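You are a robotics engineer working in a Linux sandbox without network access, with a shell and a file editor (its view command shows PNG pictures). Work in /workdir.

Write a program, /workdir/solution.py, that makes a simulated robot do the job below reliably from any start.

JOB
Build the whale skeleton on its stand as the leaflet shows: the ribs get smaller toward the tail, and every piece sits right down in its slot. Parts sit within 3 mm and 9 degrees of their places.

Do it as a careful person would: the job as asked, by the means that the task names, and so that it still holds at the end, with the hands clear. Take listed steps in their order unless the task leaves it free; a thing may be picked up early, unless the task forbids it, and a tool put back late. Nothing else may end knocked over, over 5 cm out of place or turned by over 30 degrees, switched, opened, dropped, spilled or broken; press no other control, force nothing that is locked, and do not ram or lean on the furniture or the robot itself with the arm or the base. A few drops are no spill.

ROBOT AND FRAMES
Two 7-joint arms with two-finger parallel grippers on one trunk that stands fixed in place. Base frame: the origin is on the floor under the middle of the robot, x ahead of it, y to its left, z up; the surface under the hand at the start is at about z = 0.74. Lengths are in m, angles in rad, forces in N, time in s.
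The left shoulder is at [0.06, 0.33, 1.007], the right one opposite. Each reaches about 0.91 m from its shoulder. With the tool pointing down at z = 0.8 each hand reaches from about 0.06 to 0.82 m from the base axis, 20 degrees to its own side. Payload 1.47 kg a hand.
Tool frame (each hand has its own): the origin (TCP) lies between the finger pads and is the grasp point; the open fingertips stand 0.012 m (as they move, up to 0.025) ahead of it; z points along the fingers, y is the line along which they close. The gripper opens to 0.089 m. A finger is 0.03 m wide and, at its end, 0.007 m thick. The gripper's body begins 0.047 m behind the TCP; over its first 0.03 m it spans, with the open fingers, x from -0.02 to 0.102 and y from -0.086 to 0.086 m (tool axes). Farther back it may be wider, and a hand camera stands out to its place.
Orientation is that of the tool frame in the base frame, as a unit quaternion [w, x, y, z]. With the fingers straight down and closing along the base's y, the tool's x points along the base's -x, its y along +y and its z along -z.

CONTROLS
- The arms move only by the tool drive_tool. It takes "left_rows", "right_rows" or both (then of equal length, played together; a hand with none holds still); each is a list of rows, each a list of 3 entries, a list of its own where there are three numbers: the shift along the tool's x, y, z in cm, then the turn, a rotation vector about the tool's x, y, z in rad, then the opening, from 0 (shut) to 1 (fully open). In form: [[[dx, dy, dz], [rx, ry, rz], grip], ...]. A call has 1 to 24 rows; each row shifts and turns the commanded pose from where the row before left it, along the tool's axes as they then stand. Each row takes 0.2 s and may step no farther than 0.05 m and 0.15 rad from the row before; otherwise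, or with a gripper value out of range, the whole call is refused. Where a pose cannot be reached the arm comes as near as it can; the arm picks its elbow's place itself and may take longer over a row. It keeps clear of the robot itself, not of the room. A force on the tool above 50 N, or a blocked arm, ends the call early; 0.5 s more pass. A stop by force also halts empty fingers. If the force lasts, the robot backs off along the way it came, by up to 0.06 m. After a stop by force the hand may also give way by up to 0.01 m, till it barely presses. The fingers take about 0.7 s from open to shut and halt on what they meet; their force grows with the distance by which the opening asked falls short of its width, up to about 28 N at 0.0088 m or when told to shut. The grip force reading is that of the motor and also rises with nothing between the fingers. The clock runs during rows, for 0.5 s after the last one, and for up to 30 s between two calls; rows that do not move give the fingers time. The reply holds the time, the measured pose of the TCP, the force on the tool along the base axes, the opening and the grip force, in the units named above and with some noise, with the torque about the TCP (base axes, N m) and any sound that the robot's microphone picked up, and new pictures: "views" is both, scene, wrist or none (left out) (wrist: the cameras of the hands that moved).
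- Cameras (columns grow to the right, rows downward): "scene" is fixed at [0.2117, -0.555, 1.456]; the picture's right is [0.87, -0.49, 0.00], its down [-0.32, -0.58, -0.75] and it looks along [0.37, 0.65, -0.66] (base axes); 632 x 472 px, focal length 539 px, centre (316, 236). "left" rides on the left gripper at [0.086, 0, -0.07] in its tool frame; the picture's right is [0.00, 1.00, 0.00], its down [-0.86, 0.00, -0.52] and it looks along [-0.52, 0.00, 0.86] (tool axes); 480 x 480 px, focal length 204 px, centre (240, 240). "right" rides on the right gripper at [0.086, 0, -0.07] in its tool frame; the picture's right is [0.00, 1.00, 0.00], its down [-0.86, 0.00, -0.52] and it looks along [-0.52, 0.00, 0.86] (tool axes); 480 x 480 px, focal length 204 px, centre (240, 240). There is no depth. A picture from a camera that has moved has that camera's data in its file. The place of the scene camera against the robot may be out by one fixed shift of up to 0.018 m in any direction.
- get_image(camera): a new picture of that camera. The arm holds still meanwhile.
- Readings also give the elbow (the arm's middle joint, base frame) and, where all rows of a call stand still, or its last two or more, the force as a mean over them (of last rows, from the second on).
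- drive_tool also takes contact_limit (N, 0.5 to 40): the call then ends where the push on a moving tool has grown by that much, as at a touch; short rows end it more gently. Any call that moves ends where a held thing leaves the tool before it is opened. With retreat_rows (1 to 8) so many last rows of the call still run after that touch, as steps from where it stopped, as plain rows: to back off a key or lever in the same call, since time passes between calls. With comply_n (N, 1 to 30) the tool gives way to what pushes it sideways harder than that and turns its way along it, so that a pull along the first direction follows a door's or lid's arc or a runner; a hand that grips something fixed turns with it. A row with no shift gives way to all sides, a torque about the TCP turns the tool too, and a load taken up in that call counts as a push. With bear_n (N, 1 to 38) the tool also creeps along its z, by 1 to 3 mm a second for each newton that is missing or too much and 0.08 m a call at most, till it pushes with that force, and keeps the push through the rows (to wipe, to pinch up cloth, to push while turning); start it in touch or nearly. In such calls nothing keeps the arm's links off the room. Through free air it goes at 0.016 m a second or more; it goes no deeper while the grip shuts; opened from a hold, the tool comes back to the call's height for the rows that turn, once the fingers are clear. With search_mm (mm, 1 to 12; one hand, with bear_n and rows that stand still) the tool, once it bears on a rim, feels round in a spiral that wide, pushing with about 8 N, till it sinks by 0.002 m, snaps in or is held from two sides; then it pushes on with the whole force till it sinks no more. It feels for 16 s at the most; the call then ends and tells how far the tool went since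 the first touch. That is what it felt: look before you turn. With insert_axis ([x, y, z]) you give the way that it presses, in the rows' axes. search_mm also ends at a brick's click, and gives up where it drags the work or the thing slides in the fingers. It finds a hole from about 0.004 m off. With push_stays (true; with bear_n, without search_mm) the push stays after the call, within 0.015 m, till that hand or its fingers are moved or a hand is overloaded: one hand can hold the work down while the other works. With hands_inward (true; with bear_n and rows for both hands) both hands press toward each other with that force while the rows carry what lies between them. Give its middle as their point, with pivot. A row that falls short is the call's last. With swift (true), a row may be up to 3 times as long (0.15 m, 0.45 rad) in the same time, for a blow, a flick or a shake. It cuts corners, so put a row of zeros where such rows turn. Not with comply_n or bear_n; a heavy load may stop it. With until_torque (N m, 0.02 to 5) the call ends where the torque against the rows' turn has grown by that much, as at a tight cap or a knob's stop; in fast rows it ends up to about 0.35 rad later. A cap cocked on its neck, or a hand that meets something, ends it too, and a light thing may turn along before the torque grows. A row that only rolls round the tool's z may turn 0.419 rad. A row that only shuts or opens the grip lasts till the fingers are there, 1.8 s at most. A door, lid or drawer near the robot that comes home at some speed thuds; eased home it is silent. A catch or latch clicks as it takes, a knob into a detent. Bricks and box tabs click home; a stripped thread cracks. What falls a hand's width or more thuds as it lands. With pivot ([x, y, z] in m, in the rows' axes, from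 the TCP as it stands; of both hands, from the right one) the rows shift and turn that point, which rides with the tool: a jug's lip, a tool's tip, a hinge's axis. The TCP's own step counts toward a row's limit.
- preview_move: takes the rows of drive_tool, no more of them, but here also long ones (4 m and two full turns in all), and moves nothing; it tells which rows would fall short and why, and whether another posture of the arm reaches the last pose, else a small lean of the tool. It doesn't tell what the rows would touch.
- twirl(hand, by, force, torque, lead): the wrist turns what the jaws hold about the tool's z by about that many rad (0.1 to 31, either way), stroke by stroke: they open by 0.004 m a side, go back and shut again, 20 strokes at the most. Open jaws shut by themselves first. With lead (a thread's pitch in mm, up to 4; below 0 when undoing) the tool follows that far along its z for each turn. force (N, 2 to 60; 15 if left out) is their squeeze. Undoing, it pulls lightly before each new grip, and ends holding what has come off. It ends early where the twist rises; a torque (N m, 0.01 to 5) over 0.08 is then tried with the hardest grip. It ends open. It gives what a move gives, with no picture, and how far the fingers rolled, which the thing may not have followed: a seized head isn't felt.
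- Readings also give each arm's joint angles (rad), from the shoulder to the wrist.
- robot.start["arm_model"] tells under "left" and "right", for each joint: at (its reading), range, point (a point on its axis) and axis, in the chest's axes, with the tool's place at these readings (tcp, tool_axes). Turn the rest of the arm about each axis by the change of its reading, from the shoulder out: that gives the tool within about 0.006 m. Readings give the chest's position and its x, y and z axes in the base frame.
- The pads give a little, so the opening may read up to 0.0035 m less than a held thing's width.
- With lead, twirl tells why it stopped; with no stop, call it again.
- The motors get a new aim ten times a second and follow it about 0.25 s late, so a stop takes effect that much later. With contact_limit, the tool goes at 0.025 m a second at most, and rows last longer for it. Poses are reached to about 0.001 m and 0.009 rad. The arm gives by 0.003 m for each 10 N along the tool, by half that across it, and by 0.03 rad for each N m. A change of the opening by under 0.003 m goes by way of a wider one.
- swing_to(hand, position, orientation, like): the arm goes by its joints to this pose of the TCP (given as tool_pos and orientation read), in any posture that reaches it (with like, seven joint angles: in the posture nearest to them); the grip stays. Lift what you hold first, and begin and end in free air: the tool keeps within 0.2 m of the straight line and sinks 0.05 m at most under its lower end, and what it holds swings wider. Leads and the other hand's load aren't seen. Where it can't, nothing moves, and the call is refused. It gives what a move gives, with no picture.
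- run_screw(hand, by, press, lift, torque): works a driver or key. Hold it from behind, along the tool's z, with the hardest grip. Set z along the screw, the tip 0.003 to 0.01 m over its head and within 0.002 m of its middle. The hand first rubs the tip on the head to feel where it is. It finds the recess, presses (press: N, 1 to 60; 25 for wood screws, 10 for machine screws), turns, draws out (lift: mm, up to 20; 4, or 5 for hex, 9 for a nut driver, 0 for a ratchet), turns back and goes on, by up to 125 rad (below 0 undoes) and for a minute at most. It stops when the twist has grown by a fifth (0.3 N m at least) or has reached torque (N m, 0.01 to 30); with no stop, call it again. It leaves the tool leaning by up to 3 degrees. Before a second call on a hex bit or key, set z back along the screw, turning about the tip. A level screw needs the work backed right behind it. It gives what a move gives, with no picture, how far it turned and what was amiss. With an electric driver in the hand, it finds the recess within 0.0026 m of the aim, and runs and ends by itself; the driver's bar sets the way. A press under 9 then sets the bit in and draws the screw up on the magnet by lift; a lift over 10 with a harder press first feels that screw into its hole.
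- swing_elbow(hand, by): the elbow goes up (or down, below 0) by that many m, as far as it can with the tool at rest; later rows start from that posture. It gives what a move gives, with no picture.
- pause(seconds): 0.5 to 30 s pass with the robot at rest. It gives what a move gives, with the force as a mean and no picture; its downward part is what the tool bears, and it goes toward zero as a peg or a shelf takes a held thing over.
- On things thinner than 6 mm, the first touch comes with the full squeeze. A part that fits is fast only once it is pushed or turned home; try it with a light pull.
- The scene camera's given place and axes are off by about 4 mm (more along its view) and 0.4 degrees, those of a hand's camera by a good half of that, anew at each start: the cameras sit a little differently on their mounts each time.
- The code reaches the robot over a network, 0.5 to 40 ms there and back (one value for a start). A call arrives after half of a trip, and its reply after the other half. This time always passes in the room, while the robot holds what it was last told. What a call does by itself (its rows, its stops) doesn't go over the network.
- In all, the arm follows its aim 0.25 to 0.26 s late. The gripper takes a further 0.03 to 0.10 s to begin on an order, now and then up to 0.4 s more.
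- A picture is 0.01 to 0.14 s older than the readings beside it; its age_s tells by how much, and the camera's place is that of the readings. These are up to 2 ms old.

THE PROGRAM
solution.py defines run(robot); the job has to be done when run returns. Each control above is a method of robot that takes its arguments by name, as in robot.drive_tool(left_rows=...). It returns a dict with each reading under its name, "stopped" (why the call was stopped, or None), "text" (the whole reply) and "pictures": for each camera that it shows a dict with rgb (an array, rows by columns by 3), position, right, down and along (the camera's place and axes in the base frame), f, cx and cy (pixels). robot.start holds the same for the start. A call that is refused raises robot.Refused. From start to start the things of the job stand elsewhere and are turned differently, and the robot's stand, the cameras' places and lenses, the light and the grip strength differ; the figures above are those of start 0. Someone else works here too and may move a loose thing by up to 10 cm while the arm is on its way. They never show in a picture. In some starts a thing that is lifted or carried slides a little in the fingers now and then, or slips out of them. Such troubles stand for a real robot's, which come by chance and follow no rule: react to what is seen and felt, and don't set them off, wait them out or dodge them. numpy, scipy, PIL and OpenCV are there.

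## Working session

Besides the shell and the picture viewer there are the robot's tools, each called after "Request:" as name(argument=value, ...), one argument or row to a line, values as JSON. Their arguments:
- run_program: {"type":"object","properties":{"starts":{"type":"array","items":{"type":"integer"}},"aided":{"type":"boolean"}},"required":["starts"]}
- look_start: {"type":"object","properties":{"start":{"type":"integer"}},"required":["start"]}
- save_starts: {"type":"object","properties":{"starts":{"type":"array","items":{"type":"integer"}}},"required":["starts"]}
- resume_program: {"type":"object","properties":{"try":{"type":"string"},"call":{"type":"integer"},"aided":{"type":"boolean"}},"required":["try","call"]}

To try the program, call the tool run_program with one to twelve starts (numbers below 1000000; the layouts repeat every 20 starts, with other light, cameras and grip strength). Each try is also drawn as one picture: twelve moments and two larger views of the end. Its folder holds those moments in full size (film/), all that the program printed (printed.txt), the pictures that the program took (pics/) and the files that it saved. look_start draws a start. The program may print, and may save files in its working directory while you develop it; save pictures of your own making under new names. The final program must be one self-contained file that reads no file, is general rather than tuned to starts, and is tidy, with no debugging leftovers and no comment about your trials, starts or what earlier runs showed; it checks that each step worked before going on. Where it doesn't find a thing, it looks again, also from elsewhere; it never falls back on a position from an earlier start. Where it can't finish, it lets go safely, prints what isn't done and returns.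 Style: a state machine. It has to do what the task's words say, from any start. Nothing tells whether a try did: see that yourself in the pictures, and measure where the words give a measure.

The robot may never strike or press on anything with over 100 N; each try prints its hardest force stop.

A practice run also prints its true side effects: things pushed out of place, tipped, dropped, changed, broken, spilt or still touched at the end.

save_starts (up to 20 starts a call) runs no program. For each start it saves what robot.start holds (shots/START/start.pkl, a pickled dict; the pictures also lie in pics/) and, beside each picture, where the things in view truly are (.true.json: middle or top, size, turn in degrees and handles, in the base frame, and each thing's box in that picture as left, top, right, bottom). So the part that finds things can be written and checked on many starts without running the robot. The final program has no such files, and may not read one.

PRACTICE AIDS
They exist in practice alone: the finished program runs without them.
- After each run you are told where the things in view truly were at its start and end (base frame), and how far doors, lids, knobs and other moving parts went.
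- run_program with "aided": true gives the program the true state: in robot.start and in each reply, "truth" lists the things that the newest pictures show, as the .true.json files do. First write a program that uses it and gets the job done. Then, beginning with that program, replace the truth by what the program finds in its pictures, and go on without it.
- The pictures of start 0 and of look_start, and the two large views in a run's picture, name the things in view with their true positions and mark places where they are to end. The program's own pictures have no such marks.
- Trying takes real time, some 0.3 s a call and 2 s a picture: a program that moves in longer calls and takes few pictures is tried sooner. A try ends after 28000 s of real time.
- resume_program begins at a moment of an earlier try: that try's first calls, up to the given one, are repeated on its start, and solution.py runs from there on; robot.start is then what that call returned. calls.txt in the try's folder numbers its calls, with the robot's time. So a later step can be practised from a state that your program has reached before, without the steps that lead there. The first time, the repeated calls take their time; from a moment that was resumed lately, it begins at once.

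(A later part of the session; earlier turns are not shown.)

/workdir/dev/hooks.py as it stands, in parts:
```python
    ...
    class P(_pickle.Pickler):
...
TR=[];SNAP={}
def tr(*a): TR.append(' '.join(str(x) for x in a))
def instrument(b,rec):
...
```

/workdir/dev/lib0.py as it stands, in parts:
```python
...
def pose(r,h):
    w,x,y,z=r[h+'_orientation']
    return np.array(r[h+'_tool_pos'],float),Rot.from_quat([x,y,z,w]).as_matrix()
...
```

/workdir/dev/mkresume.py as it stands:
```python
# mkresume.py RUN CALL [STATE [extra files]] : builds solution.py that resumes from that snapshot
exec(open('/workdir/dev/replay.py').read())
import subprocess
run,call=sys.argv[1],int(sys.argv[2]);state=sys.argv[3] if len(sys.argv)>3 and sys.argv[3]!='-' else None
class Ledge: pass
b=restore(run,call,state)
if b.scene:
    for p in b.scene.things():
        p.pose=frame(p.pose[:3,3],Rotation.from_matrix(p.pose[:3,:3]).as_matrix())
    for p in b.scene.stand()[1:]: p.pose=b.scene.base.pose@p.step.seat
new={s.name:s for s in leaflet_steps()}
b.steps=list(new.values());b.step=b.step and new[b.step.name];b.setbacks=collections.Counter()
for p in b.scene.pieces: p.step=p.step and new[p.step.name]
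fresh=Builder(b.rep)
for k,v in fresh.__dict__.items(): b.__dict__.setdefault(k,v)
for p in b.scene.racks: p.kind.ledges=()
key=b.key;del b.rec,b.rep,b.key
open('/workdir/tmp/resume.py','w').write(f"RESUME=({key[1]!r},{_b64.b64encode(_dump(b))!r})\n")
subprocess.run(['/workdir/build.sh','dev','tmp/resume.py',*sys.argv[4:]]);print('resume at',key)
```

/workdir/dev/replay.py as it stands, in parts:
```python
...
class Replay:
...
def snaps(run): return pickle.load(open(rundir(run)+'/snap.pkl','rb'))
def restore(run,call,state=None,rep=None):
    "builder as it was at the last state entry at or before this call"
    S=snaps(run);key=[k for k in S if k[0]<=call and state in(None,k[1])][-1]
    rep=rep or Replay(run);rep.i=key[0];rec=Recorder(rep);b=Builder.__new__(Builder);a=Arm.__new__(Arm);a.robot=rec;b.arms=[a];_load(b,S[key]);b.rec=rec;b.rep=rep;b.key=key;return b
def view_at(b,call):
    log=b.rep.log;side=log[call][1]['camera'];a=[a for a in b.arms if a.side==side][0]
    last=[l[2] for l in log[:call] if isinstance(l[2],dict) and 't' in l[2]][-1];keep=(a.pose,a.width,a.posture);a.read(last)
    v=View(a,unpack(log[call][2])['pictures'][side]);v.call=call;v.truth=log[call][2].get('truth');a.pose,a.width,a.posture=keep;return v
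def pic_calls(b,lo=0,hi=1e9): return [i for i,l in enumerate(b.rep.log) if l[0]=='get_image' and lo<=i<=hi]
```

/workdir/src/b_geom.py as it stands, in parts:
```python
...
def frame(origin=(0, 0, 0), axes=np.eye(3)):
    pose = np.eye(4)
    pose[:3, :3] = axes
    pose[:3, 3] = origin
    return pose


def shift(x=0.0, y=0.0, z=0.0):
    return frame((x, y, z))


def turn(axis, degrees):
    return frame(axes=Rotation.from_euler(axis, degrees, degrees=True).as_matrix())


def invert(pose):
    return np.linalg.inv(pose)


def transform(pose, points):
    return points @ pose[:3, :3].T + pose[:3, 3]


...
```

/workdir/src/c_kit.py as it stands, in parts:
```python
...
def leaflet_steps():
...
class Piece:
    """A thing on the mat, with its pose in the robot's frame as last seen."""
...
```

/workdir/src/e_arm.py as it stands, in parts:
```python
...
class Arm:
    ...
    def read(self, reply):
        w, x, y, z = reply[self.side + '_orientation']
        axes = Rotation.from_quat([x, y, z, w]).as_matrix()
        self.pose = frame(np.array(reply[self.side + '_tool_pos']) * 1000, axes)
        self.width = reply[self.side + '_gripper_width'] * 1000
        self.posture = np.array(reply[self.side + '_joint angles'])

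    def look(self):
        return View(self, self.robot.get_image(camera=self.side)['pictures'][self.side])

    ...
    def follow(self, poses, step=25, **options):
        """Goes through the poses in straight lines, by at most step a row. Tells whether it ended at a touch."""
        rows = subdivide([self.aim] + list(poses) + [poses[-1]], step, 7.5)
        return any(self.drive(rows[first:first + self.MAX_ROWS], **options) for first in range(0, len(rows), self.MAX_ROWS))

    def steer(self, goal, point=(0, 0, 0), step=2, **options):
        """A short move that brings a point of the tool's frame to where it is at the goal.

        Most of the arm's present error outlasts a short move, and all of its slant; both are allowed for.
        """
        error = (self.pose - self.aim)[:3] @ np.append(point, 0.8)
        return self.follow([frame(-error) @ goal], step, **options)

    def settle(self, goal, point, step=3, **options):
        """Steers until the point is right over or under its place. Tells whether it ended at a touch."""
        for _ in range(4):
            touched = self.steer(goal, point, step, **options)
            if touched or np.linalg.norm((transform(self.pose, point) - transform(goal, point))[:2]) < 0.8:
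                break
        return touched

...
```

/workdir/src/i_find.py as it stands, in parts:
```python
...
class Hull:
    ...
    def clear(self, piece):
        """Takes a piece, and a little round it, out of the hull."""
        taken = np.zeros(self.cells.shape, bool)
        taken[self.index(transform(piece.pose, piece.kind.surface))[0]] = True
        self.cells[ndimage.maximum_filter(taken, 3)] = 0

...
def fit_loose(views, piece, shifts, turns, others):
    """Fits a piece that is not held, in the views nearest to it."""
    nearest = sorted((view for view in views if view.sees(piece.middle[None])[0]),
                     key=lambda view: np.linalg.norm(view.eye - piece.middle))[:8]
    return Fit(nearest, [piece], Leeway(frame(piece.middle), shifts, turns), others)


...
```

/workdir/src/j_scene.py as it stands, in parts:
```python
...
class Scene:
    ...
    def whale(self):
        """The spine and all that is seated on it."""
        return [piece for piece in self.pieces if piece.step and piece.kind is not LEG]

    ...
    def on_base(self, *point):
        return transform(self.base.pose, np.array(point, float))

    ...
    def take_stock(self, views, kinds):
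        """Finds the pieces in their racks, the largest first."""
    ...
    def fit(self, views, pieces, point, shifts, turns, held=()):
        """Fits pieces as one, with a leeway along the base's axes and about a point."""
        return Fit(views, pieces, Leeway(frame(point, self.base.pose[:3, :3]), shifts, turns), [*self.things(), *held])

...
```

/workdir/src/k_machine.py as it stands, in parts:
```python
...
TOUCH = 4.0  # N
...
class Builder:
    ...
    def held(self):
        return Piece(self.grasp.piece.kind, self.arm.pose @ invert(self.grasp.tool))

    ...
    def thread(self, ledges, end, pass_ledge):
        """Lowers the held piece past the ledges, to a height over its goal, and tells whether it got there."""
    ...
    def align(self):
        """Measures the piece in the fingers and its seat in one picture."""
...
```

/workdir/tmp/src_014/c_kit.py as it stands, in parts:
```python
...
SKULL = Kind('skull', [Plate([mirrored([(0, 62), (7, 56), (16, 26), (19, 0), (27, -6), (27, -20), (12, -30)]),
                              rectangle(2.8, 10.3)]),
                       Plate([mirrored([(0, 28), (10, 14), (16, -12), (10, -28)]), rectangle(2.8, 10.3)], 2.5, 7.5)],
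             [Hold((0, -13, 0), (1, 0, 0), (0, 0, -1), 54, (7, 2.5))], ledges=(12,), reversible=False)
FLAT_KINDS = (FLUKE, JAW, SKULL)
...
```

View /workdir/tmp/a.png

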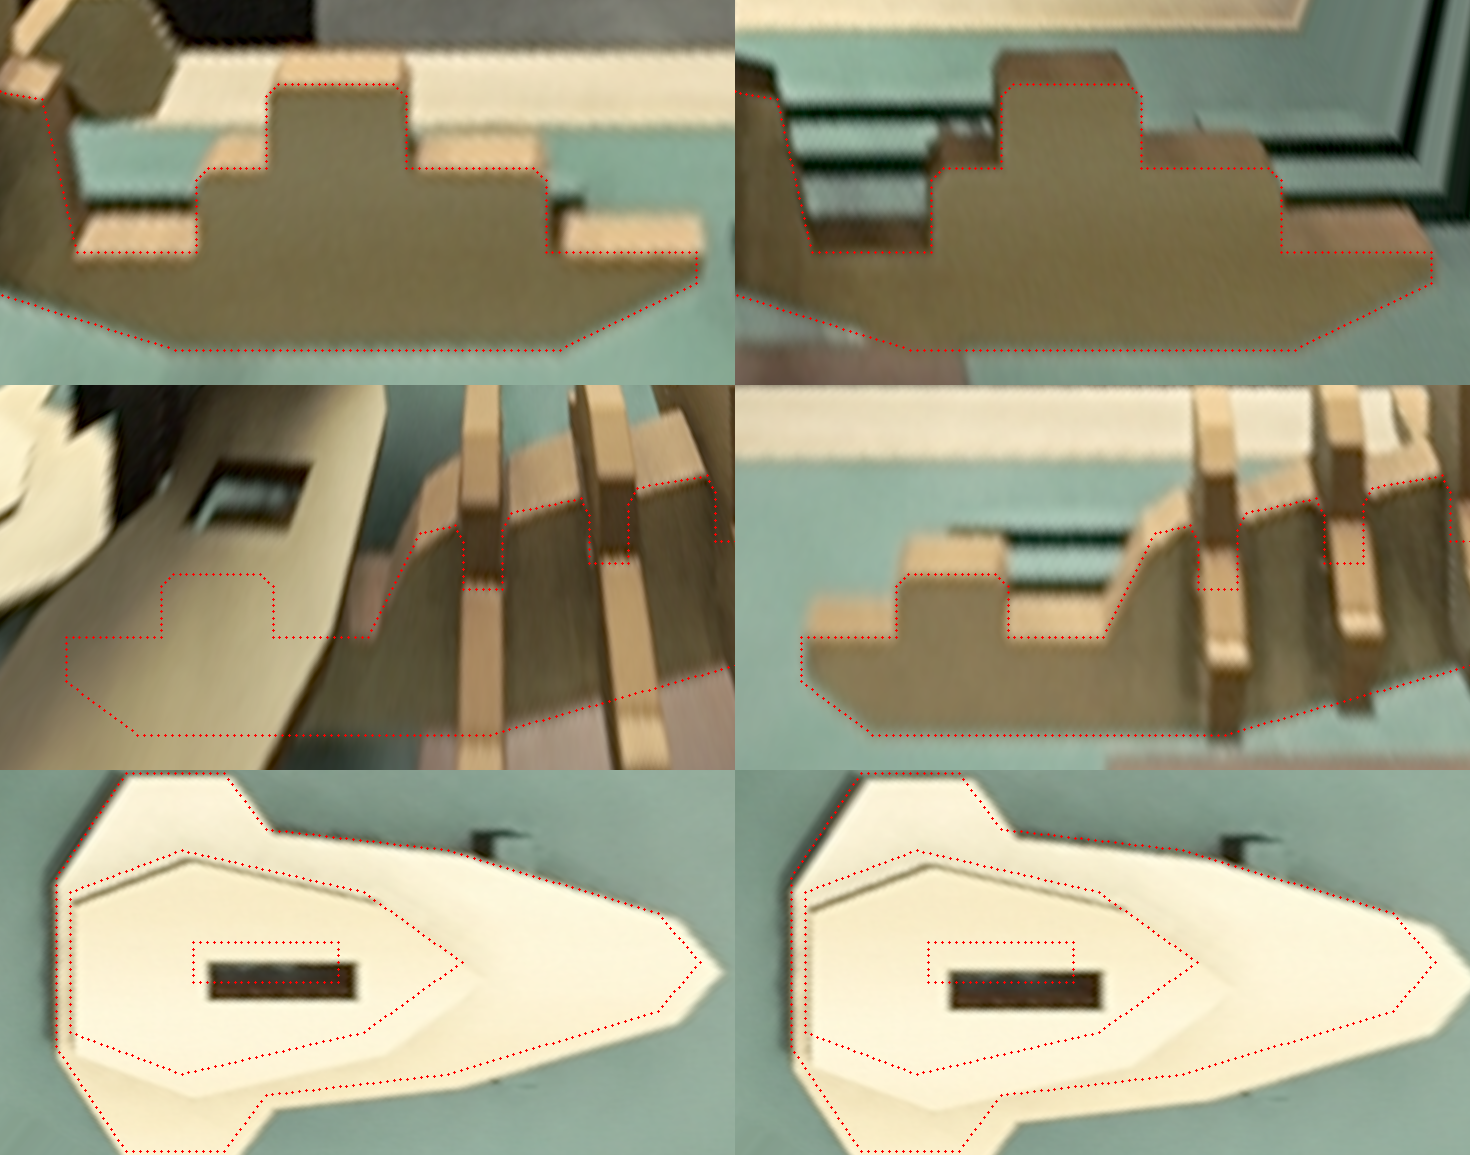

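```bash
cd /workdir && cat src/i_find.py; grep -n -i "skull" runs/015_start10/trace.txt runs/018_start10/trace.txt | head -20 | cut -c1-200
```

```text
# ---------------------------------------------------------------- finding things

TABLE_HEIGHT = 740.0  # roughly, as the task gives it


def largest_region(mask):
    labels, count = ndimage.label(mask)
    return labels == 1 + np.argmax(np.bincount(labels.ravel(), minlength=2)[1:]) if count else mask


def find_mat_tone(view):
    """The tone of the largest green patch in the picture; None if there is none."""
    tone = tones(view.rgb)
    lit = view.uncovered() & (tone[..., 2] > 3.2)
    if lit.sum() < 5000:
        return None
    patch = largest_region(lit & (tone[..., 0] < min(np.percentile(tone[lit, 0], 4) + 0.1, -0.08)))
    return np.median(tone[patch], axis=0) if patch.sum() > 4000 else None


def level_map(views, colour, height, cell):
    """Points on a level plane within the arms' reach, and the share of the views that show the colour there."""
    points = np.mgrid[0:1100:cell, -900:900:cell, 0:1].transpose(1, 2, 3, 0)[:, :, 0] + height * UP
    votes, count = np.zeros((2, *points.shape[:2]))
    for view in views:
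        pixels = view.project(points)
        usable = sample(np.float32(view.uncovered()), pixels) * (np.linalg.norm(points - view.eye, axis=2) < 750)
        votes += usable * sample(view.colours[colour], pixels)
        count += usable
    return points, votes / np.maximum(count, 0.9)


def bounding_rectangle(points):
    """The pose, with y along the longer sides and to the robot's left, and the half size of a box round level points."""
    middle, size, degrees = cv2.minAreaRect(np.float32(points[:, :2]))
    degrees = (degrees + 90 * (size[0] > size[1]) + 90) % 180 - 90
    return shift(*middle, points[0, 2]) @ turn('z', degrees), np.sort(size) / 2


class Mat:
    def __init__(self, pose, half_size):
        self.pose, self.half_size = pose, half_size


def find_mat(views, height):
    points, share = level_map(views, 'mat', height, 4)
    region = largest_region(ndimage.binary_opening(ndimage.binary_closing(share > 0.45, iterations=3), iterations=3))
    return Mat(*bounding_rectangle(points[region])) if region.sum() > 4000 else None


def find_base(views, mat):
    """The base: the stained patch on the mat that best fits its shape; None if none does."""
    fits = []
    for view in views:
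        points, share = level_map([view], 'stained', mat.pose[2, 3] + BASE_HEIGHT, 3)
        on_mat = (np.abs(transform(invert(mat.pose), points)[..., :2]) < mat.half_size + 20).all(axis=2)
        region = largest_region(ndimage.binary_opening(on_mat & (share > 0.4), iterations=2))
        if region.sum() > 1000:
            pose = bounding_rectangle(points[region])[0]
            fits.append(Fit(views, [Piece(BASE, pose)], Leeway(pose, (8, 10, 8), (0.02, 0.02, 3))))
    best = max(fits, key=lambda fit: fit.score, default=None)
    return Piece(BASE, best.pose) if best and best.score > 0.3 else None


class Rest:
    """A family of poses at rest: an attitude, how far it may tilt, and how high over the mat its lowest point may be."""

    def __init__(self, attitude, tilt, lift):
        self.attitude, self.tilt, self.lift = attitude, tilt, lift

    def orientations(self, count):
        yaws = Rotation.from_rotvec(RANDOM.uniform(0, 2 * np.pi, (count, 1)) * UP)
        tilts = Rotation.from_rotvec(RANDOM.normal(0, np.radians(self.tilt), (count, 3)) * (1 - UP))
        flips = Rotation.from_rotvec(np.pi * RANDOM.integers(2, size=(count, 1)) * [0, 1, 0])
        return (yaws * tilts).as_matrix() @ self.attitude[:3, :3] @ flips.as_matrix()


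STANDING = Rest(ACROSS, 0, 0)
LYING = Rest(np.eye(4), 0, BASE_HEIGHT)
LEANING = Rest(np.eye(4), 15, BASE_HEIGHT)
ANYHOW = Rest(np.eye(4), 80, 150)


class Hull:
    """The cells of a box in which all views could have something of one colour, other than the known pieces."""

    CELL = 2.5

    def __init__(self, views, colour, mat, floor, half_size, height, known):
        self.mat = mat
        self.corner = floor @ shift(*-half_size) @ np.diag([self.CELL] * 3 + [1])
        shape = (np.r_[2 * half_size, height] / self.CELL).astype(int)
        cells = np.indices(shape, np.int16).reshape(3, -1).T
        misses, count = np.zeros((2, len(cells)), np.float32)
        for view in views:
            pixels = view.project(transform(self.corner, cells + 0.5))
            column, row = np.clip(pixels, 0, np.array(view.rgb.shape[1::-1]) - 1).astype(int).T
            usable = view.uncovered([piece for piece in known if piece.kind.colour == colour])[row, column]
            evidence = view.colours[colour] * np.maximum(view.covered_by(mat.pose, mat.half_size - 5), view.standing_out)
            misses += usable * (1 - evidence[row, column])
            count += usable
            alive = misses < 4
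            cells, misses, count = cells[alive], misses[alive], count[alive]
        self.cells = np.zeros(shape, np.float32)
        self.cells[tuple(cells.T)] = np.exp(-(misses / (0.5 + 0.08 * count)) ** 2) * ramp(count, 1, 3)
        for piece in known:
            self.clear(piece)

    def index(self, points):
        cells = np.floor(transform(invert(self.corner), points)).astype(int)
        inside = ((cells >= 0) & (cells < self.cells.shape)).all(axis=-1)
        return tuple(np.moveaxis(cells * inside[..., None], -1, 0)), inside

    def clear(self, piece):
        """Takes a piece, and a little round it, out of the hull."""
        taken = np.zeros(self.cells.shape, bool)
        taken[self.index(transform(piece.pose, piece.kind.surface))[0]] = True
        self.cells[ndimage.maximum_filter(taken, 3)] = 0

    def candidates(self, kind, rest, count):
        """Distinct poses of one family in which the kind fills the hull best."""
        filled = transform(self.corner, np.argwhere(self.cells > 0.5) + 0.5)
        if len(filled) < 10:
            return []
        smooth = ndimage.gaussian_filter(self.cells, 0.6)
        inner, outer = template(kind, rest)

        def fill(poses, points):
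            index, inside = self.index(transform_each(poses, points))
            return (smooth[index] * inside).mean(axis=1)

        def scores(poses):
            lowest = transform_each(poses, kind.edges[0])[..., 2].min(axis=1) - self.mat.pose[2, 3]
            misplaced = np.maximum(0, np.maximum(-lowest - 1, lowest - rest.lift - 1))
            return fill(poses, inner) - 0.7 * fill(poses, outer) - 0.05 * misplaced

        poses = np.tile(np.eye(4), (300000, 1, 1))
        poses[:, :3, :3] = RANDOM.choice(rest.orientations(20000), len(poses))
        poses[:, :3, 3] = RANDOM.choice(filled, len(poses)) - (poses[:, :3, :3] @ RANDOM.choice(inner, len(poses))[..., None])[..., 0]
        if rest is STANDING:
            poses[:, 2, 3] = self.mat.pose[2, 3] - kind.surface[:, 1].min()
        for points, keep in ((inner[:6], 40000), (inner[6:26], 8000)):
            poses = poses[np.argsort(-fill(poses, points))[:keep]]
        poses = poses[np.argsort(-scores(poses))[:300]]
        best = scores(poses)
        freedom = np.array([0.7, 0.7, 0.7 * (rest.lift > 0), *np.array([rest.tilt > 0, rest.tilt > 0, 1]) / kind.radius])
        for width in np.geomspace(3, 0.7, 40):
            steps = motions(width * freedom * RANDOM.normal(size=(len(poses), 6)) * (RANDOM.random((len(poses), 6)) < 0.6))
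            middles = transform_each(poses, kind.middle[None])[:, 0]
            steps[:, :3, 3] += middles - (steps[:, :3, :3] @ middles[..., None])[..., 0]
            trial_scores = scores(steps @ poses)
            better = trial_scores > best
            poses[better], best[better] = (steps @ poses)[better], trial_scores[better]
        chosen = []
        for pose in poses[np.argsort(-best)[:np.sum(best > 0.2)]]:
            if len(chosen) < count and all(mismatch(kind, pose, other) > 5 for other in chosen):
                chosen.append(pose)
        return chosen


def template(kind, rest):
    """Points on a piece and points just round it, without those that rails would hide."""
    plate = kind.plates[0]
    rim, normals = plate.rim(2.0)
    band = rim + 5 * normals
    band = band[cKDTree(rim).query(band)[0] > 4]
    lowest = rim[:, 1].min() + RAIL_HEIGHT if rest is STANDING else -np.inf
    return (np.pad(RANDOM.choice(points[points[:, 1] > lowest], 70), ((0, 0), (0, 1))) for points in (plate.inside(1.0), band))


def mismatch(kind, first, second):
    """How far the corners of a piece move between two poses, as the root of the mean square."""
    corners = kind.edges[0]
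    return min(np.sqrt(np.mean(np.sum((transform(first @ twin, corners) - transform(second, corners)) ** 2, axis=1)))
               for twin in kind.twins)


def fit_loose(views, piece, shifts, turns, others):
    """Fits a piece that is not held, in the views nearest to it."""
    nearest = sorted((view for view in views if view.sees(piece.middle[None])[0]),
                     key=lambda view: np.linalg.norm(view.eye - piece.middle))[:8]
    return Fit(nearest, [piece], Leeway(frame(piece.middle), shifts, turns), others)


def find_piece(views, hull, kind, known, rests):
    """A piece of one kind in the hull, checked against the edges in the views; None if there is none."""
    yaw = np.degrees(3 / kind.radius) + 1
    fits = []
    for rest in rests:
        tilt = 1.5 if rest is STANDING else 2 * yaw
        for pose in hull.candidates(kind, rest, 4):
            piece = Piece(kind, pose)
            rails = [rails_of(piece)] if rest is STANDING else []
            fit = fit_loose(views, piece, (3, 3, 4 if rest.lift else 1), (tilt, tilt, yaw), known + rails)
            facing = sum(abs(unit(view.eye - piece.middle) @ fit.pose[:3, 2]) > 0.25 for view in fit.views)
            if fit.count > 100 and facing and not any(
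                    other.kind is kind and mismatch(kind, fit.pose, other.pose) < 4 for other in known):
                fits.append(fit)
                if fit.score > 0.62 and rest is STANDING:
                    break
        if any(fit.score > 0.62 for fit in fits):
            break
    best = max(fits, key=lambda fit: fit.score, default=None)
    return Piece(kind, best.pose) if best and best.score > 0.5 else None
runs/015_start10/trace.txt:32:      fit find_piece   skull      v8 s 0.40 n813  [ 1.91 -0.59 -0.13] [-2.01 -0.73 -0.94] at [ 614.29 -247.52  762.26]
runs/015_start10/trace.txt:33:      fit find_piece   skull      v8 s 0.45 n1091 [-2.   -0.68 -4.51] [ 1.34  5.88 -2.51] at [ 613.35 -249.68  758.29]
runs/015_start10/trace.txt:34:      fit find_piece   skull      v8 s 0.45 n1113 [ 3.04  1.71 -3.  ] [1.07 3.54 0.78] at [ 613.43 -245.18  758.78]
runs/015_start10/trace.txt:35:      fit find_piece   skull      v8 s 0.44 n800  [5.17 1.45 0.37] [-2.76  0.79 -2.57] at [ 618.96 -249.6   759.56]
runs/018_start10/trace.txt:149:      fit find_piece   skull      v5 s-0.07 n565  [-0.94 -1.38  0.3 ] [-0.02  0.17  3.7 ] at [349.73 -82.81 779.02]
runs/018_start10/trace.txt:150:      fit find_piece   skull      v4 s-0.04 n383  [-0.6  -2.35  0.62] [0.2  1.56 3.08] at [350.72 -59.13 779.35]
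runs/018_start10/trace.txt:151:      fit find_piece   skull      v4 s-0.08 n444  [-2.35  0.9   0.38] [-0.26  0.6  -1.28] at [348.3  -29.57 779.11]
runs/018_start10/trace.txt:152:      fit find_piece   skull      v5 s-0.03 n367  [ 1.93  1.36 -0.15] [ 0.66  1.92 -1.  ] at [351.81 -60.37 778.58]
runs/018_start10/trace.txt:153:      fit find_piece   skull      v4 s 0.29 n399  [-2.05 -3.14 -3.16] [2.68 3.39 0.32] at [349.06 -18.22 770.11]
runs/018_start10/trace.txt:154:      fit find_piece   skull      v5 s 0.28 n392  [ 0.54  0.69 -3.22] [-0.92 10.13 -0.88] at [350.42 -76.46 771.89]
runs/018_start10/trace.txt:155:      fit find_piece   skull      v4 s 0.30 n332  [ 1.11  1.03 -5.77] [17.51  5.41 -1.21] at [350.58 -24.41 772.87]
runs/018_start10/trace.txt:156:      fit find_piece   skull      v6 s 0.36 n441  [-1.66  0.52 -2.76] [-4.58  2.6   2.42] at [350.07  12.64 771.32]
runs/018_start10/trace.txt:174:      fit find_piece   skull      v5 s-0.03 n466  [-0.79 -0.54 -0.16] [0.84 0.45 1.47] at [349.29 354.83 778.57]
runs/018_start10/trace.txt:175:      fit find_piece   skull      v5 s-0.02 n486  [-0.95  0.1  -0.39] [0.15 0.96 0.11] at [349.08 361.18 778.34]
runs/018_start10/trace.txt:176:      fit find_piece   skull      v6 s-0.04 n724  [-1.36  0.83 -0.57] [-0.2   1.14  0.45] at [348.72 380.45 778.16]
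runs/018_start10/trace.txt:177:      fit find_piece   skull      v5 s-0.03 n519  [-0.72  0.88 -0.33] [0.51 0.77 1.61] at [349.35 376.92 778.4 ]
runs/018_start10/trace.txt:178:      fit find_piece   skull      v6 s 0.06 n700  [-8.39  0.73  0.08] [  0.87 -15.57   2.51] at [353.9  402.91 768.43]
runs/018_start10/trace.txt:179:      fit find_piece   skull      v5 s 0.41 n587  [-1.26  1.33 -3.14] [-7.42  0.88  1.04] at [350.23 360.   772.06]
runs/018_start10/trace.txt:180:      fit find_piece   skull      v5 s 0.40 n583  [-1.79 -4.49 -4.92] [ 4.    7.6  -1.32] at [349.73 357.34 771.5 ]
runs/018_start10/trace.txt:181:      fit find_piece   skull      v6 s 0.24 n840  [-4.43 -2.51 -6.12] [-1.04 12.21  1.57] at [345.58 384.52 766.68]
```

```bash
cd /workdir && python3 - <<'E'
p='src/i_find.py';s=open(p).read()
old="""    best = max(fits, key=lambda fit: fit.score, default=None)
    return Piece(kind, best.pose) if best and best.score > 0.5 else None
"""
new="""    best = max(fits, key=lambda fit: fit.score, default=None)
    if not best or best.score < 0.5:
        return None
    if kind is SKULL:  # its outline is the same either way up, so the way that explains more edges counts
        turned = fit_loose(views, Piece(kind, best.pose @ turn('y', 180)), (1, 1, 1), (1, 1, 1), known)
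        best = max(best, turned, key=lambda fit: fit.score * fit.count)
    return Piece(kind, best.pose)
"""
assert old in s;open(p,'w').write(s.replace(old,new))
E
cat > tmp/exp_jaw.py <<'E'
def dev_setup(b,rec):
    def insert():
        arm,grasp=b.arm,b.grasp
        def slant(tag):
            v=arm.look();fit=b.scene.fit([v],b.scene.whale(),b.scene.on_base(0,63,91),(0.7,0.7,0.2),(3,1.5,1),[b.held()])
            d=-np.degrees(fit.deviation[3]);h=b.held().pose
            tr('  >>',tag,'dip %.2f'%d,'held',(h-G0)[:3,3],'post',(transform(fit.motion,G0[:3,3])-G0[:3,3]),'whale roll/yaw',np.degrees(fit.deviation[4:]),'jaw yaw %.2f'%np.degrees(np.arctan2(-h[:3,1]@G0[:3,0],h[:3,1]@G0[:3,1])));return d
        G0=b.scene.base.pose@b.step.seat
        b.align()
        while not b.thread((24,),0,b.pass_by_tapping): b.align()
        goal=grasp.goal;B=b.scene.base.pose[:3,:3];P=frame(goal[:3,3],B)
        def at(h,pitch=0,yaw=0,fwd=0,side=0): return P@shift(side,fwd,h)@turn('z',yaw)@turn('x',-pitch)@invert(P)@goal@grasp.tool
        for yaw,side,fwd in [(0,0,0),(0.4,0,0),(-0.4,0,0),(0,1,0),(0,-1,0),(0,0,1),(0,0,-1),(0.7,0,0),(-0.7,0,0),(0,0,0)]:
          for pitch in (0,-3,3):
            lift=25*np.sin(np.radians(abs(pitch)))
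            arm.settle(at(12+lift+2.5,pitch,yaw,fwd,side),grasp.origin)
            h=12-3.5
            arm.steer(at(h,pitch,yaw,fwd,side),grasp.origin,contact_limit=TOUCH) if pitch>=0 else arm.steer(at(h+1,pitch,yaw,fwd,side),grasp.origin,contact_limit=TOUCH)
            d=slant(f'pitch {pitch} fwd {fwd} yaw {yaw} side {side}')
            arm.follow([at(12+lift+2,pitch,yaw,fwd,side)],2)
        return 'end'
    b.insert=insert
E
python3 dev/mkresume.py 020 24 insert tmp/exp_jaw.py
cat > tmp/surv.py <<'E'
exec(open('/workdir/dev/replay.py').read())
for run in sys.argv[1:]:
    rep=Replay(run);S=snaps(run);key=min(S);b=restore(run,key[0]);t=time.time()
    first=[n[0] for n in rep.notes if n[1]=='state' and n[2]=='survey'][-1]
    views=[view_at(b,c) for c in pic_calls(b,first,key[0])]
    sc=b.scene;old=sc.pieces;sc.pieces=[];sc.racks=[];sc.unseen=120.;TR.clear();instrument(b,b.rec)
    sc.take_stock(views,[s.kind for s in leaflet_steps()])
    print(run,len(views),'found',len(sc.pieces),'%.0fs'%(time.time()-t),[ (p.kind.name,p.pose[2,2].round(2),p.pose[:3,3].round(1)) for p in sc.pieces if p.kind in FLAT_KINDS])
    print('\n'.join(l[:120] for l in TR if 'skull' in l),flush=True)
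E
nohup python3 tmp/surv.py 015_start10 015_start3 015_start7 015_start9 014_start0 014_start1 014_start2 014_start5 014_start6 014_start8 > tmp/surv.txt 2>&1 &
```

```text
2004 solution.py
resume at (24, 'insert')
```

Request:
resume_program(
  try="020_start10",
  call=643,
  aided=true,
)

```text
start 10: the program ran to its end; ended at 1204 s after 132 calls; force stops 0; side effects: whale jaw is still touched; picture: runs/023_start10/film.png
truly, at the start (base frame, m): stand leg middle [0.59, 0.22, 0.807], turned -90.0 degrees; stand leg middle [0.59, 0.145, 0.807], turned -90.0 degrees; whale spine middle [0.65, 0.065, 0.771], turned -90.0 degrees; flipper piece middle [0.59, -0.03, 0.787], turned -90.0 degrees; large rib middle [0.39, 0.4, 0.797], turned -90.0 degrees; large rib middle [0.47, 0.31, 0.797], turned -90.0 degrees; large rib middle [0.55, 0.4, 0.797], turned -90.0 degrees; medium rib middle [0.47, 0.405, 0.789], turned -90.0 degrees; medium rib middle [0.55, 0.305, 0.789], turned -90.0 degrees; small rib middle [0.39, 0.305, 0.781], turned -90.0 degrees; small rib middle [0.63, 0.36, 0.781], turned -90.0 degrees; wide tail bone middle [0.38, 0.21, 0.772], turned -90.0 degrees; wide tail bone middle [0.38, 0.06, 0.772], turned -90.0 degrees; wide tail bone middle [0.38, -0.015, 0.772], turned -90.0 degrees; narrow tail bone middle [0.38, 0.135, 0.768], turned -90.0 degrees; narrow tail bone middle [0.38, -0.085, 0.768], turned -90.0 degrees
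truly, at the end (base frame, m): stand leg middle [0.485, 0.123, 0.817], turned -180.0 degrees; whale spine middle [0.485, 0.065, 0.861], turned -90.0 degrees; flipper piece middle [0.484, 0.15, 0.854], turned 0.0 degrees; large rib middle [0.484, 0.096, 0.855], turned -180.0 degrees; large rib middle [0.485, 0.114, 0.853], turned 0.0 degrees; large rib middle [0.485, 0.132, 0.851], turned -180.0 degrees; medium rib middle [0.485, 0.078, 0.863], turned -180.0 degrees; whale jaw middle [0.484, 0.224, 0.869], turned -90.0 degrees; model stand middle [0.485, 0.06, 0.76], turned -90.0 degrees; whale project board middle [0.515, 0.06, 0.75], turned -90.0 degrees; whale leaflet middle [0.852, 0.062, 0.873], turned -93.0 degrees
calls 133 real 406
```

```bash
cd /workdir && grep -E ">>|ledge" runs/023_start10/trace.txt | cut -c1-200; cat tmp/surv.txt | cut -c1-200
```

```text
    [4] ledge 24 ok held-seat [-0.26  0.44 25.23] -> [-0.36  0.84 20.53] goal-seat [-0.03 -0.  ]
  >> pitch 0 fwd 0 yaw 0 side 0 dip -0.03 held [-0.09 -0.08  9.18] post [-0.03 -0.17  0.23] whale roll/yaw [ 0.32 -0.11] jaw yaw 0.05
  >> pitch -3 fwd 0 yaw 0 side 0 dip -0.02 held [0.46 0.55 9.33] post [0.52 0.19 0.12] whale roll/yaw [ 0.34 -0.29] jaw yaw 0.06
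  >> pitch 3 fwd 0 yaw 0 side 0 dip -0.03 held [-0.33  0.36  8.93] post [-0.1   0.03 -0.03] whale roll/yaw [ 0.34 -0.1 ] jaw yaw -0.11
  >> pitch 0 fwd 0 yaw 0.4 side 0 dip -0.07 held [-0.08  0.4   8.43] post [0.15 0.18 0.13] whale roll/yaw [ 0.37 -0.1 ] jaw yaw 0.54
  >> pitch -3 fwd 0 yaw 0.4 side 0 dip -0.01 held [-0.33 -0.19  9.2 ] post [0.05 0.06 0.23] whale roll/yaw [ 0.25 -0.13] jaw yaw 0.54
  >> pitch 3 fwd 0 yaw 0.4 side 0 dip 2.28 held [-0.11  0.36  8.83] post [ 0.18  0.17 -3.31] whale roll/yaw [ 0.5  -0.26] jaw yaw 0.38
  >> pitch 0 fwd 0 yaw -0.4 side 0 dip 2.55 held [-0.5   1.74  8.89] post [-0.48  1.28 -3.81] whale roll/yaw [0.65 0.26] jaw yaw -0.43
  >> pitch -3 fwd 0 yaw -0.4 side 0 dip 2.78 held [ 0.32  0.91 10.27] post [ 0.6   0.56 -3.97] whale roll/yaw [ 0.89 -0.45] jaw yaw -0.43
  >> pitch 3 fwd 0 yaw -0.4 side 0 dip 0.04 held [ 0.21 -0.18  8.37] post [ 0.29 -0.3   0.06] whale roll/yaw [ 0.16 -0.2 ] jaw yaw -0.27
  >> pitch 0 fwd 0 yaw 0 side 1 dip 0.01 held [ 0.47 -0.59  8.96] post [ 0.43 -0.43  0.17] whale roll/yaw [ 0.24 -0.27] jaw yaw -0.27
  >> pitch -3 fwd 0 yaw 0 side 1 dip 0.01 held [ 1.77 -0.33  9.64] post [ 1.81 -0.14  0.31] whale roll/yaw [ 0.34 -0.58] jaw yaw 0.06
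  >> pitch 3 fwd 0 yaw 0 side 1 dip 0.05 held [-0.32 -0.26  8.42] post [ 0.05 -0.37  0.25] whale roll/yaw [ 0.26 -0.2 ] jaw yaw 0.13
  >> pitch 0 fwd 0 yaw 0 side -1 dip 2.77 held [-1.13  0.12  8.85] post [-1.2  -1.15 -4.08] whale roll/yaw [0.76 0.84] jaw yaw -0.03
  >> pitch -3 fwd 0 yaw 0 side -1 dip 2.54 held [-0.66  0.51 10.57] post [-0.37 -0.09 -3.5 ] whale roll/yaw [0.88 0.22] jaw yaw 0.06
  >> pitch 3 fwd 0 yaw 0 side -1 dip 0.01 held [-0.57  0.68  9.74] post [-0.4   0.07  0.24] whale roll/yaw [0.25 0.17] jaw yaw -0.03
  >> pitch 0 fwd 1 yaw 0 side 0 dip 0.06 held [-0.18  1.74  8.29] post [-0.17  1.35  0.13] whale roll/yaw [0.26 0.07] jaw yaw 0.05
  >> pitch -3 fwd 1 yaw 0 side 0 dip 0.01 held [0.06 1.25 8.73] post [0.04 1.02 0.17] whale roll/yaw [ 0.37 -0.03] jaw yaw 0.06
  >> pitch 3 fwd 1 yaw 0 side 0 dip 0.04 held [-0.07  1.38  8.34] post [0.01 0.92 0.23] whale roll/yaw [0.27 0.06] jaw yaw -0.03
  >> pitch 0 fwd -1 yaw 0 side 0 dip 0.03 held [ 0.45 -0.34  8.9 ] post [ 0.36 -0.16  0.19] whale roll/yaw [ 0.36 -0.1 ] jaw yaw -0.03
  >> pitch -3 fwd -1 yaw 0 side 0 dip 0.09 held [ 0.05 -0.93  9.74] post [0.15 0.17 0.07] whale roll/yaw [ 0.17 -0.02] jaw yaw -0.03
  >> pitch 3 fwd -1 yaw 0 side 0 dip 0.02 held [ 0.65 -0.72  8.54] post [ 0.59 -0.67  0.2 ] whale roll/yaw [ 0.26 -0.15] jaw yaw -0.11
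  >> pitch 0 fwd 0 yaw 0.7 side 0 dip 0.05 held [ 0.34 -0.66  7.39] post [ 0.3  -0.49  0.06] whale roll/yaw [ 0.36 -0.13] jaw yaw 0.38
  >> pitch -3 fwd 0 yaw 0.7 side 0 dip 0.05 held [-0.01  0.17 10.04] post [0.33 0.17 0.26] whale roll/yaw [ 0.29 -0.12] jaw yaw 0.55
  >> pitch 3 fwd 0 yaw 0.7 side 0 dip 2.23 held [0.17 0.18 9.04] post [ 0.47  0.09 -3.27] whale roll/yaw [ 0.47 -0.23] jaw yaw 0.38
  >> pitch 0 fwd 0 yaw -0.7 side 0 dip 3.37 held [0.05 0.46 8.3 ] post [ 0.15 -0.2  -4.87] whale roll/yaw [ 0.55 -0.07] jaw yaw -0.59
  >> pitch -3 fwd 0 yaw -0.7 side 0 dip 0.06 held [0.59 0.79 9.26] post [0.69 0.58 0.19] whale roll/yaw [ 0.23 -0.41] jaw yaw -0.92
  >> pitch 3 fwd 0 yaw -0.7 side 0 dip 2.41 held [-0.02 -0.05  8.82] post [-0.02  0.03 -3.38] whale roll/yaw [-0.08 -0.19] jaw yaw -0.92
  >> pitch 0 fwd 0 yaw 0 side 0 dip 1.65 held [ 0.22  1.12 10.18] post [ 0.27 -0.02 -2.21] whale roll/yaw [ 0.81 -0.07] jaw yaw -0.43
  >> pitch -3 fwd 0 yaw 0 side 0 dip 0.08 held [-0.24  0.15 10.43] post [-0.21  0.41  0.34] whale roll/yaw [0.26 0.06] jaw yaw 0.06
  >> pitch 3 fwd 0 yaw 0 side 0 dip 0.12 held [-0.27  0.68  8.44] post [-0.18  0.31 -0.  ] whale roll/yaw [0.3  0.04] jaw yaw -0.03
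015_start10 18 found 19 19s [('skull', np.float64(1.0), array([ 526.6, -245.2,  761.3])), ('fluke', np.float64(1.0), array([ 414.7, -245.2,  761.5])), ('jaw', np.float64(-1.0), array([ 624.6, -245.1, 
      fit find_piece   skull      v7 s 0.92 n663  [ 0.32  0.26 -0.74] [-0.88  2.39 -0.25] at [ 527.19 -244.95  762.08]
      fit find_piece   skull      v8 s 0.92 n1047 [-0.35  0.14  0.47] [-0.69 -0.15 -0.41] at [ 526.58 -245.19  761.38]
      fit find_piece   skull      v7 s 0.92 n945  [-0.26 -0.94 -4.7 ] [-0.73 -0.06  0.43] at [ 526.56 -245.18  761.39]
      fit find_piece   skull      v8 s 0.94 n738  [0.15 1.39 4.58] [-0.89  0.96 -0.39] at [ 526.9  -244.99  761.62]
      fit find_piece   skull      v8 s 0.91 n1053 [-0.29 -0.22 -0.25] [ 0.16 -0.8  -0.47] at [ 526.55 -245.21  761.34]
015_start3 18 found 18 22s [('skull', np.float64(1.0), array([ 626.5, -194.4,  761.7])), ('fluke', np.float64(1.0), array([ 514.6, -194.4,  761.4])), ('jaw', np.float64(1.0), array([ 724.3, -194.1,  7
      fit find_piece   skull      v7 s 0.88 n642  [-1.01  1.69  3.48] [-0.16 -3.29 -3.1 ] at [ 625.72 -194.43  762.23]
      fit find_piece   skull      v7 s 0.90 n641  [ 0.02  0.29 -2.12] [-1.18 -2.55 -1.86] at [ 626.96 -194.54  763.79]
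      fit find_piece   skull      v7 s 0.84 n927  [-0.37  1.87  3.81] [-0.52  0.38  1.82] at [ 626.63 -194.74  761.31]
      fit find_piece   skull      v7 s 0.85 n924  [ 0.83 -0.31 -2.28] [-0.47  0.07  0.89] at [ 626.45 -194.32  761.58]
      fit find_piece   skull      v7 s 0.84 n927  [-0.38  0.18 -2.02] [ 0.58  1.6  -0.49] at [ 626.53 -194.36  761.7 ]
015_start7 18 found 19 21s [('skull', np.float64(1.0), array([ 427. , -394.9,  761.6])), ('fluke', np.float64(1.0), array([ 315. , -394.7,  761.9])), ('jaw', np.float64(1.0), array([ 525. , -394.6,  7
      fit find_piece   skull      v8 s 0.89 n789  [ 0.35  0.09 -1.61] [-0.78  0.34  0.4 ] at [ 427.26 -394.66  761.87]
      fit find_piece   skull      v8 s 0.90 n1132 [ 0.42 -0.11 -0.76] [-0.6  -0.06 -0.32] at [ 427.04 -394.84  761.59]
      fit find_piece   skull      v8 s 0.89 n788  [0.01 3.4  3.52] [-0.82  0.33 -0.27] at [ 427.25 -394.71  761.84]
      fit find_piece   skull      v8 s 0.90 n1131 [0.23 2.38 3.62] [-0.6  -0.05 -0.81] at [ 427.04 -394.86  761.57]
      fit find_piece   skull      v8 s 0.88 n795  [0.08 0.18 0.06] [-0.01 -0.03  0.02] at [ 427.12 -394.68  761.63]
015_start9 18 found 19 19s [('skull', np.float64(1.0), array([ 527.4, -344.9,  761.4])), ('fluke', np.float64(1.0), array([ 415.4, -344.9,  761.3])), ('jaw', np.float64(1.0), array([ 625.4, -344.8,  7
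      fit find_piece   skull      v7 s 0.92 n651  [ 0.43  0.67 -1.  ] [-1.    0.71  2.04] at [ 527.75 -344.61  761.79]
      fit find_piece   skull      v7 s 0.92 n933  [ 0.08  0.16 -0.64] [-0.78 -0.01 -0.34] at [ 527.42 -344.87  761.44]
      fit find_piece   skull      v7 s 0.92 n652  [0.13 2.46 4.88] [-1.08  0.96  1.98] at [ 527.82 -344.61  761.87]
      fit find_piece   skull      v7 s 0.92 n930  [-0.24  2.86  4.35] [-0.77  0.03 -2.69] at [ 527.43 -344.9   761.41]
      fit find_piece   skull      v7 s 0.91 n652  [0.17 0.25 0.2 ] [-0.18  0.16  0.14] at [ 527.61 -344.65  761.63]
014_start0 18 found 19 22s [('skull', np.float64(1.0), array([ 526.7, -194.6,  761.3])), ('fluke', np.float64(1.0), array([ 414.8, -195. ,  761.1])), ('jaw', np.float64(-1.0), array([ 624.8, -194.5,  
      fit find_piece   skull      v7 s 0.89 n647  [-0.29  0.93 -1.  ] [-1.38 -2.34  0.73] at [ 526.09 -194.46  761.83]
      fit find_piece   skull      v7 s 0.88 n928  [-0.23  0.36 -2.33] [-0.77  0.43  0.87] at [ 526.69 -194.68  761.28]
      fit find_piece   skull      v8 s 0.89 n1025 [-0.95  1.04  4.44] [-0.61  0.07 -0.43] at [ 526.68 -194.76  761.22]
      fit find_piece   skull      v8 s 0.91 n723  [-0.01  2.08  4.76] [-1.31 -1.2   0.24] at [ 526.35 -194.52  761.59]
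      fit find_piece   skull      v7 s 0.88 n928  [ 0.32 -0.1  -0.2 ] [0.49 0.97 0.28] at [ 526.71 -194.63  761.33]
014_start1 18 found 19 19s [('skull', np.float64(1.0), array([ 477. , -344.8,  761.5])), ('fluke', np.float64(1.0), array([ 365.1, -344.7,  761.6])), ('jaw', np.float64(-1.0), array([ 575.1, -344.8,  
      fit find_piece   skull      v8 s 0.90 n816  [-0.04  0.23 -1.32] [-0.77  0.59 -0.5 ] at [ 477.29 -344.67  761.86]
      fit find_piece   skull      v8 s 0.93 n1165 [ 0.2   0.32 -1.68] [-0.48  0.08 -0.72] at [ 477.03 -344.82  761.5 ]
      fit find_piece   skull      v8 s 0.93 n1162 [0.41 2.18 4.24] [-0.47  0.09 -0.41] at [ 477.02 -344.83  761.49]
      fit find_piece   skull      v8 s 0.90 n816  [-0.1   3.3   4.18] [-0.75  0.49 -0.39] at [ 477.27 -344.71  761.8 ]
      fit find_piece   skull      v8 s 0.90 n817  [0.1  0.14 0.13] [-0.14  0.    0.11] at [ 477.13 -344.7   761.64]
014_start2 18 found 19 18s [('skull', np.float64(1.0), array([ 526.8, -345.3,  761.5])), ('fluke', np.float64(1.0), array([ 414.9, -345. ,  761.8])), ('jaw', np.float64(1.0), array([ 624.9, -345.4,  7
      fit find_piece   skull      v7 s 0.89 n662  [ 0.04  0.82 -0.07] [-1.14  1.25  2.16] at [ 527.25 -344.97  761.99]
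      fit find_piece   skull      v7 s 0.89 n958  [-0.13  1.   -1.46] [-1.01  0.15 -1.98] at [ 526.82 -345.26  761.53]
      fit find_piece   skull      v7 s 0.89 n661  [-0.03  3.68  4.5 ] [-1.28  0.97  2.21] at [ 527.18 -344.98  761.87]
      fit find_piece   skull      v7 s 0.88 n960  [-2.3   2.89  4.43] [-1.04  0.33 -2.22] at [ 526.85 -345.34  761.46]
      fit find_piece   skull      v7 s 0.89 n661  [0.25 0.32 0.24] [-0.2   0.46  0.41] at [ 527.12 -344.94  761.8 ]
014_start5 18 found 19 19s [('skull', np.float64(1.0), array([ 576.8, -294.9,  762.1])), ('fluke', np.float64(1.0), array([ 465., -295.,  762.])), ('jaw', np.float64(-1.0), array([ 674.7, -294.9,  762
      fit find_piece   skull      v7 s 0.93 n646  [0.72 0.57 0.12] [-1.05  1.03  2.31] at [ 577.12 -294.72  762.34]
      fit find_piece   skull      v7 s 0.93 n928  [-0.45  0.15 -2.31] [-0.89  0.21  0.19] at [ 576.83 -294.93  762.07]
      fit find_piece   skull      v7 s 0.93 n931  [-1.24  1.71  2.37] [-0.89  0.07 -1.1 ] at [ 576.79 -294.93  762.07]
      fit find_piece   skull      v7 s 0.93 n646  [ 0.66 -1.92 -4.25] [-1.12  1.26 -1.62] at [ 577.21 -294.66  762.44]
      fit find_piece   skull      v7 s 0.93 n928  [-0.23 -0.18 -0.24] [ 0.16 -0.57 -0.38] at [ 576.84 -294.9   762.08]
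014_start6 18 found 19 19s [('skull', np.float64(1.0), array([ 427.1, -244.7,  761.7])), ('fluke', np.float64(1.0), array([ 315.2, -244.8,  761.4])), ('jaw', np.float64(-1.0), array([ 525.1, -244.5,  
      fit find_piece   skull      v8 s 0.93 n1073 [ 0.56 -0.24 -1.87] [-0.6   0.01 -1.5 ] at [ 427.14 -244.7   761.74]
      fit find_piece   skull      v8 s 0.93 n760  [ 0.06  0.29 -1.58] [-0.77  0.01 -0.03] at [ 427.22 -244.52  761.78]
      fit find_piece   skull      v8 s 0.93 n1074 [0.5  0.   4.11] [-0.59  0.02 -1.64] at [ 427.14 -244.72  761.7 ]
      fit find_piece   skull      v8 s 0.93 n756  [0.04 2.3  4.29] [-0.85  0.13  1.86] at [ 427.27 -244.52  761.75]
      fit find_piece   skull      v8 s 0.93 n757  [0.12 0.18 0.03] [-0.15  0.12  0.19] at [ 427.28 -244.52  761.79]
014_start8 18 found 19 18s [('skull', np.float64(1.0), array([ 526.9, -294.8,  761.4])), ('fluke', np.float64(-1.0), array([ 414.9, -294.8,  761.6])), ('jaw', np.float64(1.0), array([ 625. , -294.7,  
      fit find_piece   skull      v7 s 0.93 n947  [ 0.92  0.05 -1.22] [-0.47  0.3   1.19] at [ 526.89 -294.8   761.43]
      fit find_piece   skull      v7 s 0.93 n658  [-0.61  0.52 -0.99] [-0.71  0.77 -0.81] at [ 527.15 -294.64  761.67]
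      fit find_piece   skull      v7 s 0.94 n943  [0.27 2.64 4.02] [-0.49  0.27  0.02] at [ 526.87 -294.84  761.4 ]
      fit find_piece   skull      v7 s 0.93 n655  [-0.92  2.63  4.46] [-0.68  0.59 -0.9 ] at [ 527.09 -294.68  761.57]
      fit find_piece   skull      v7 s 0.93 n654  [0.09 0.14 0.09] [-0.12  0.04  0.25] at [ 526.99 -294.7   761.5 ]
```

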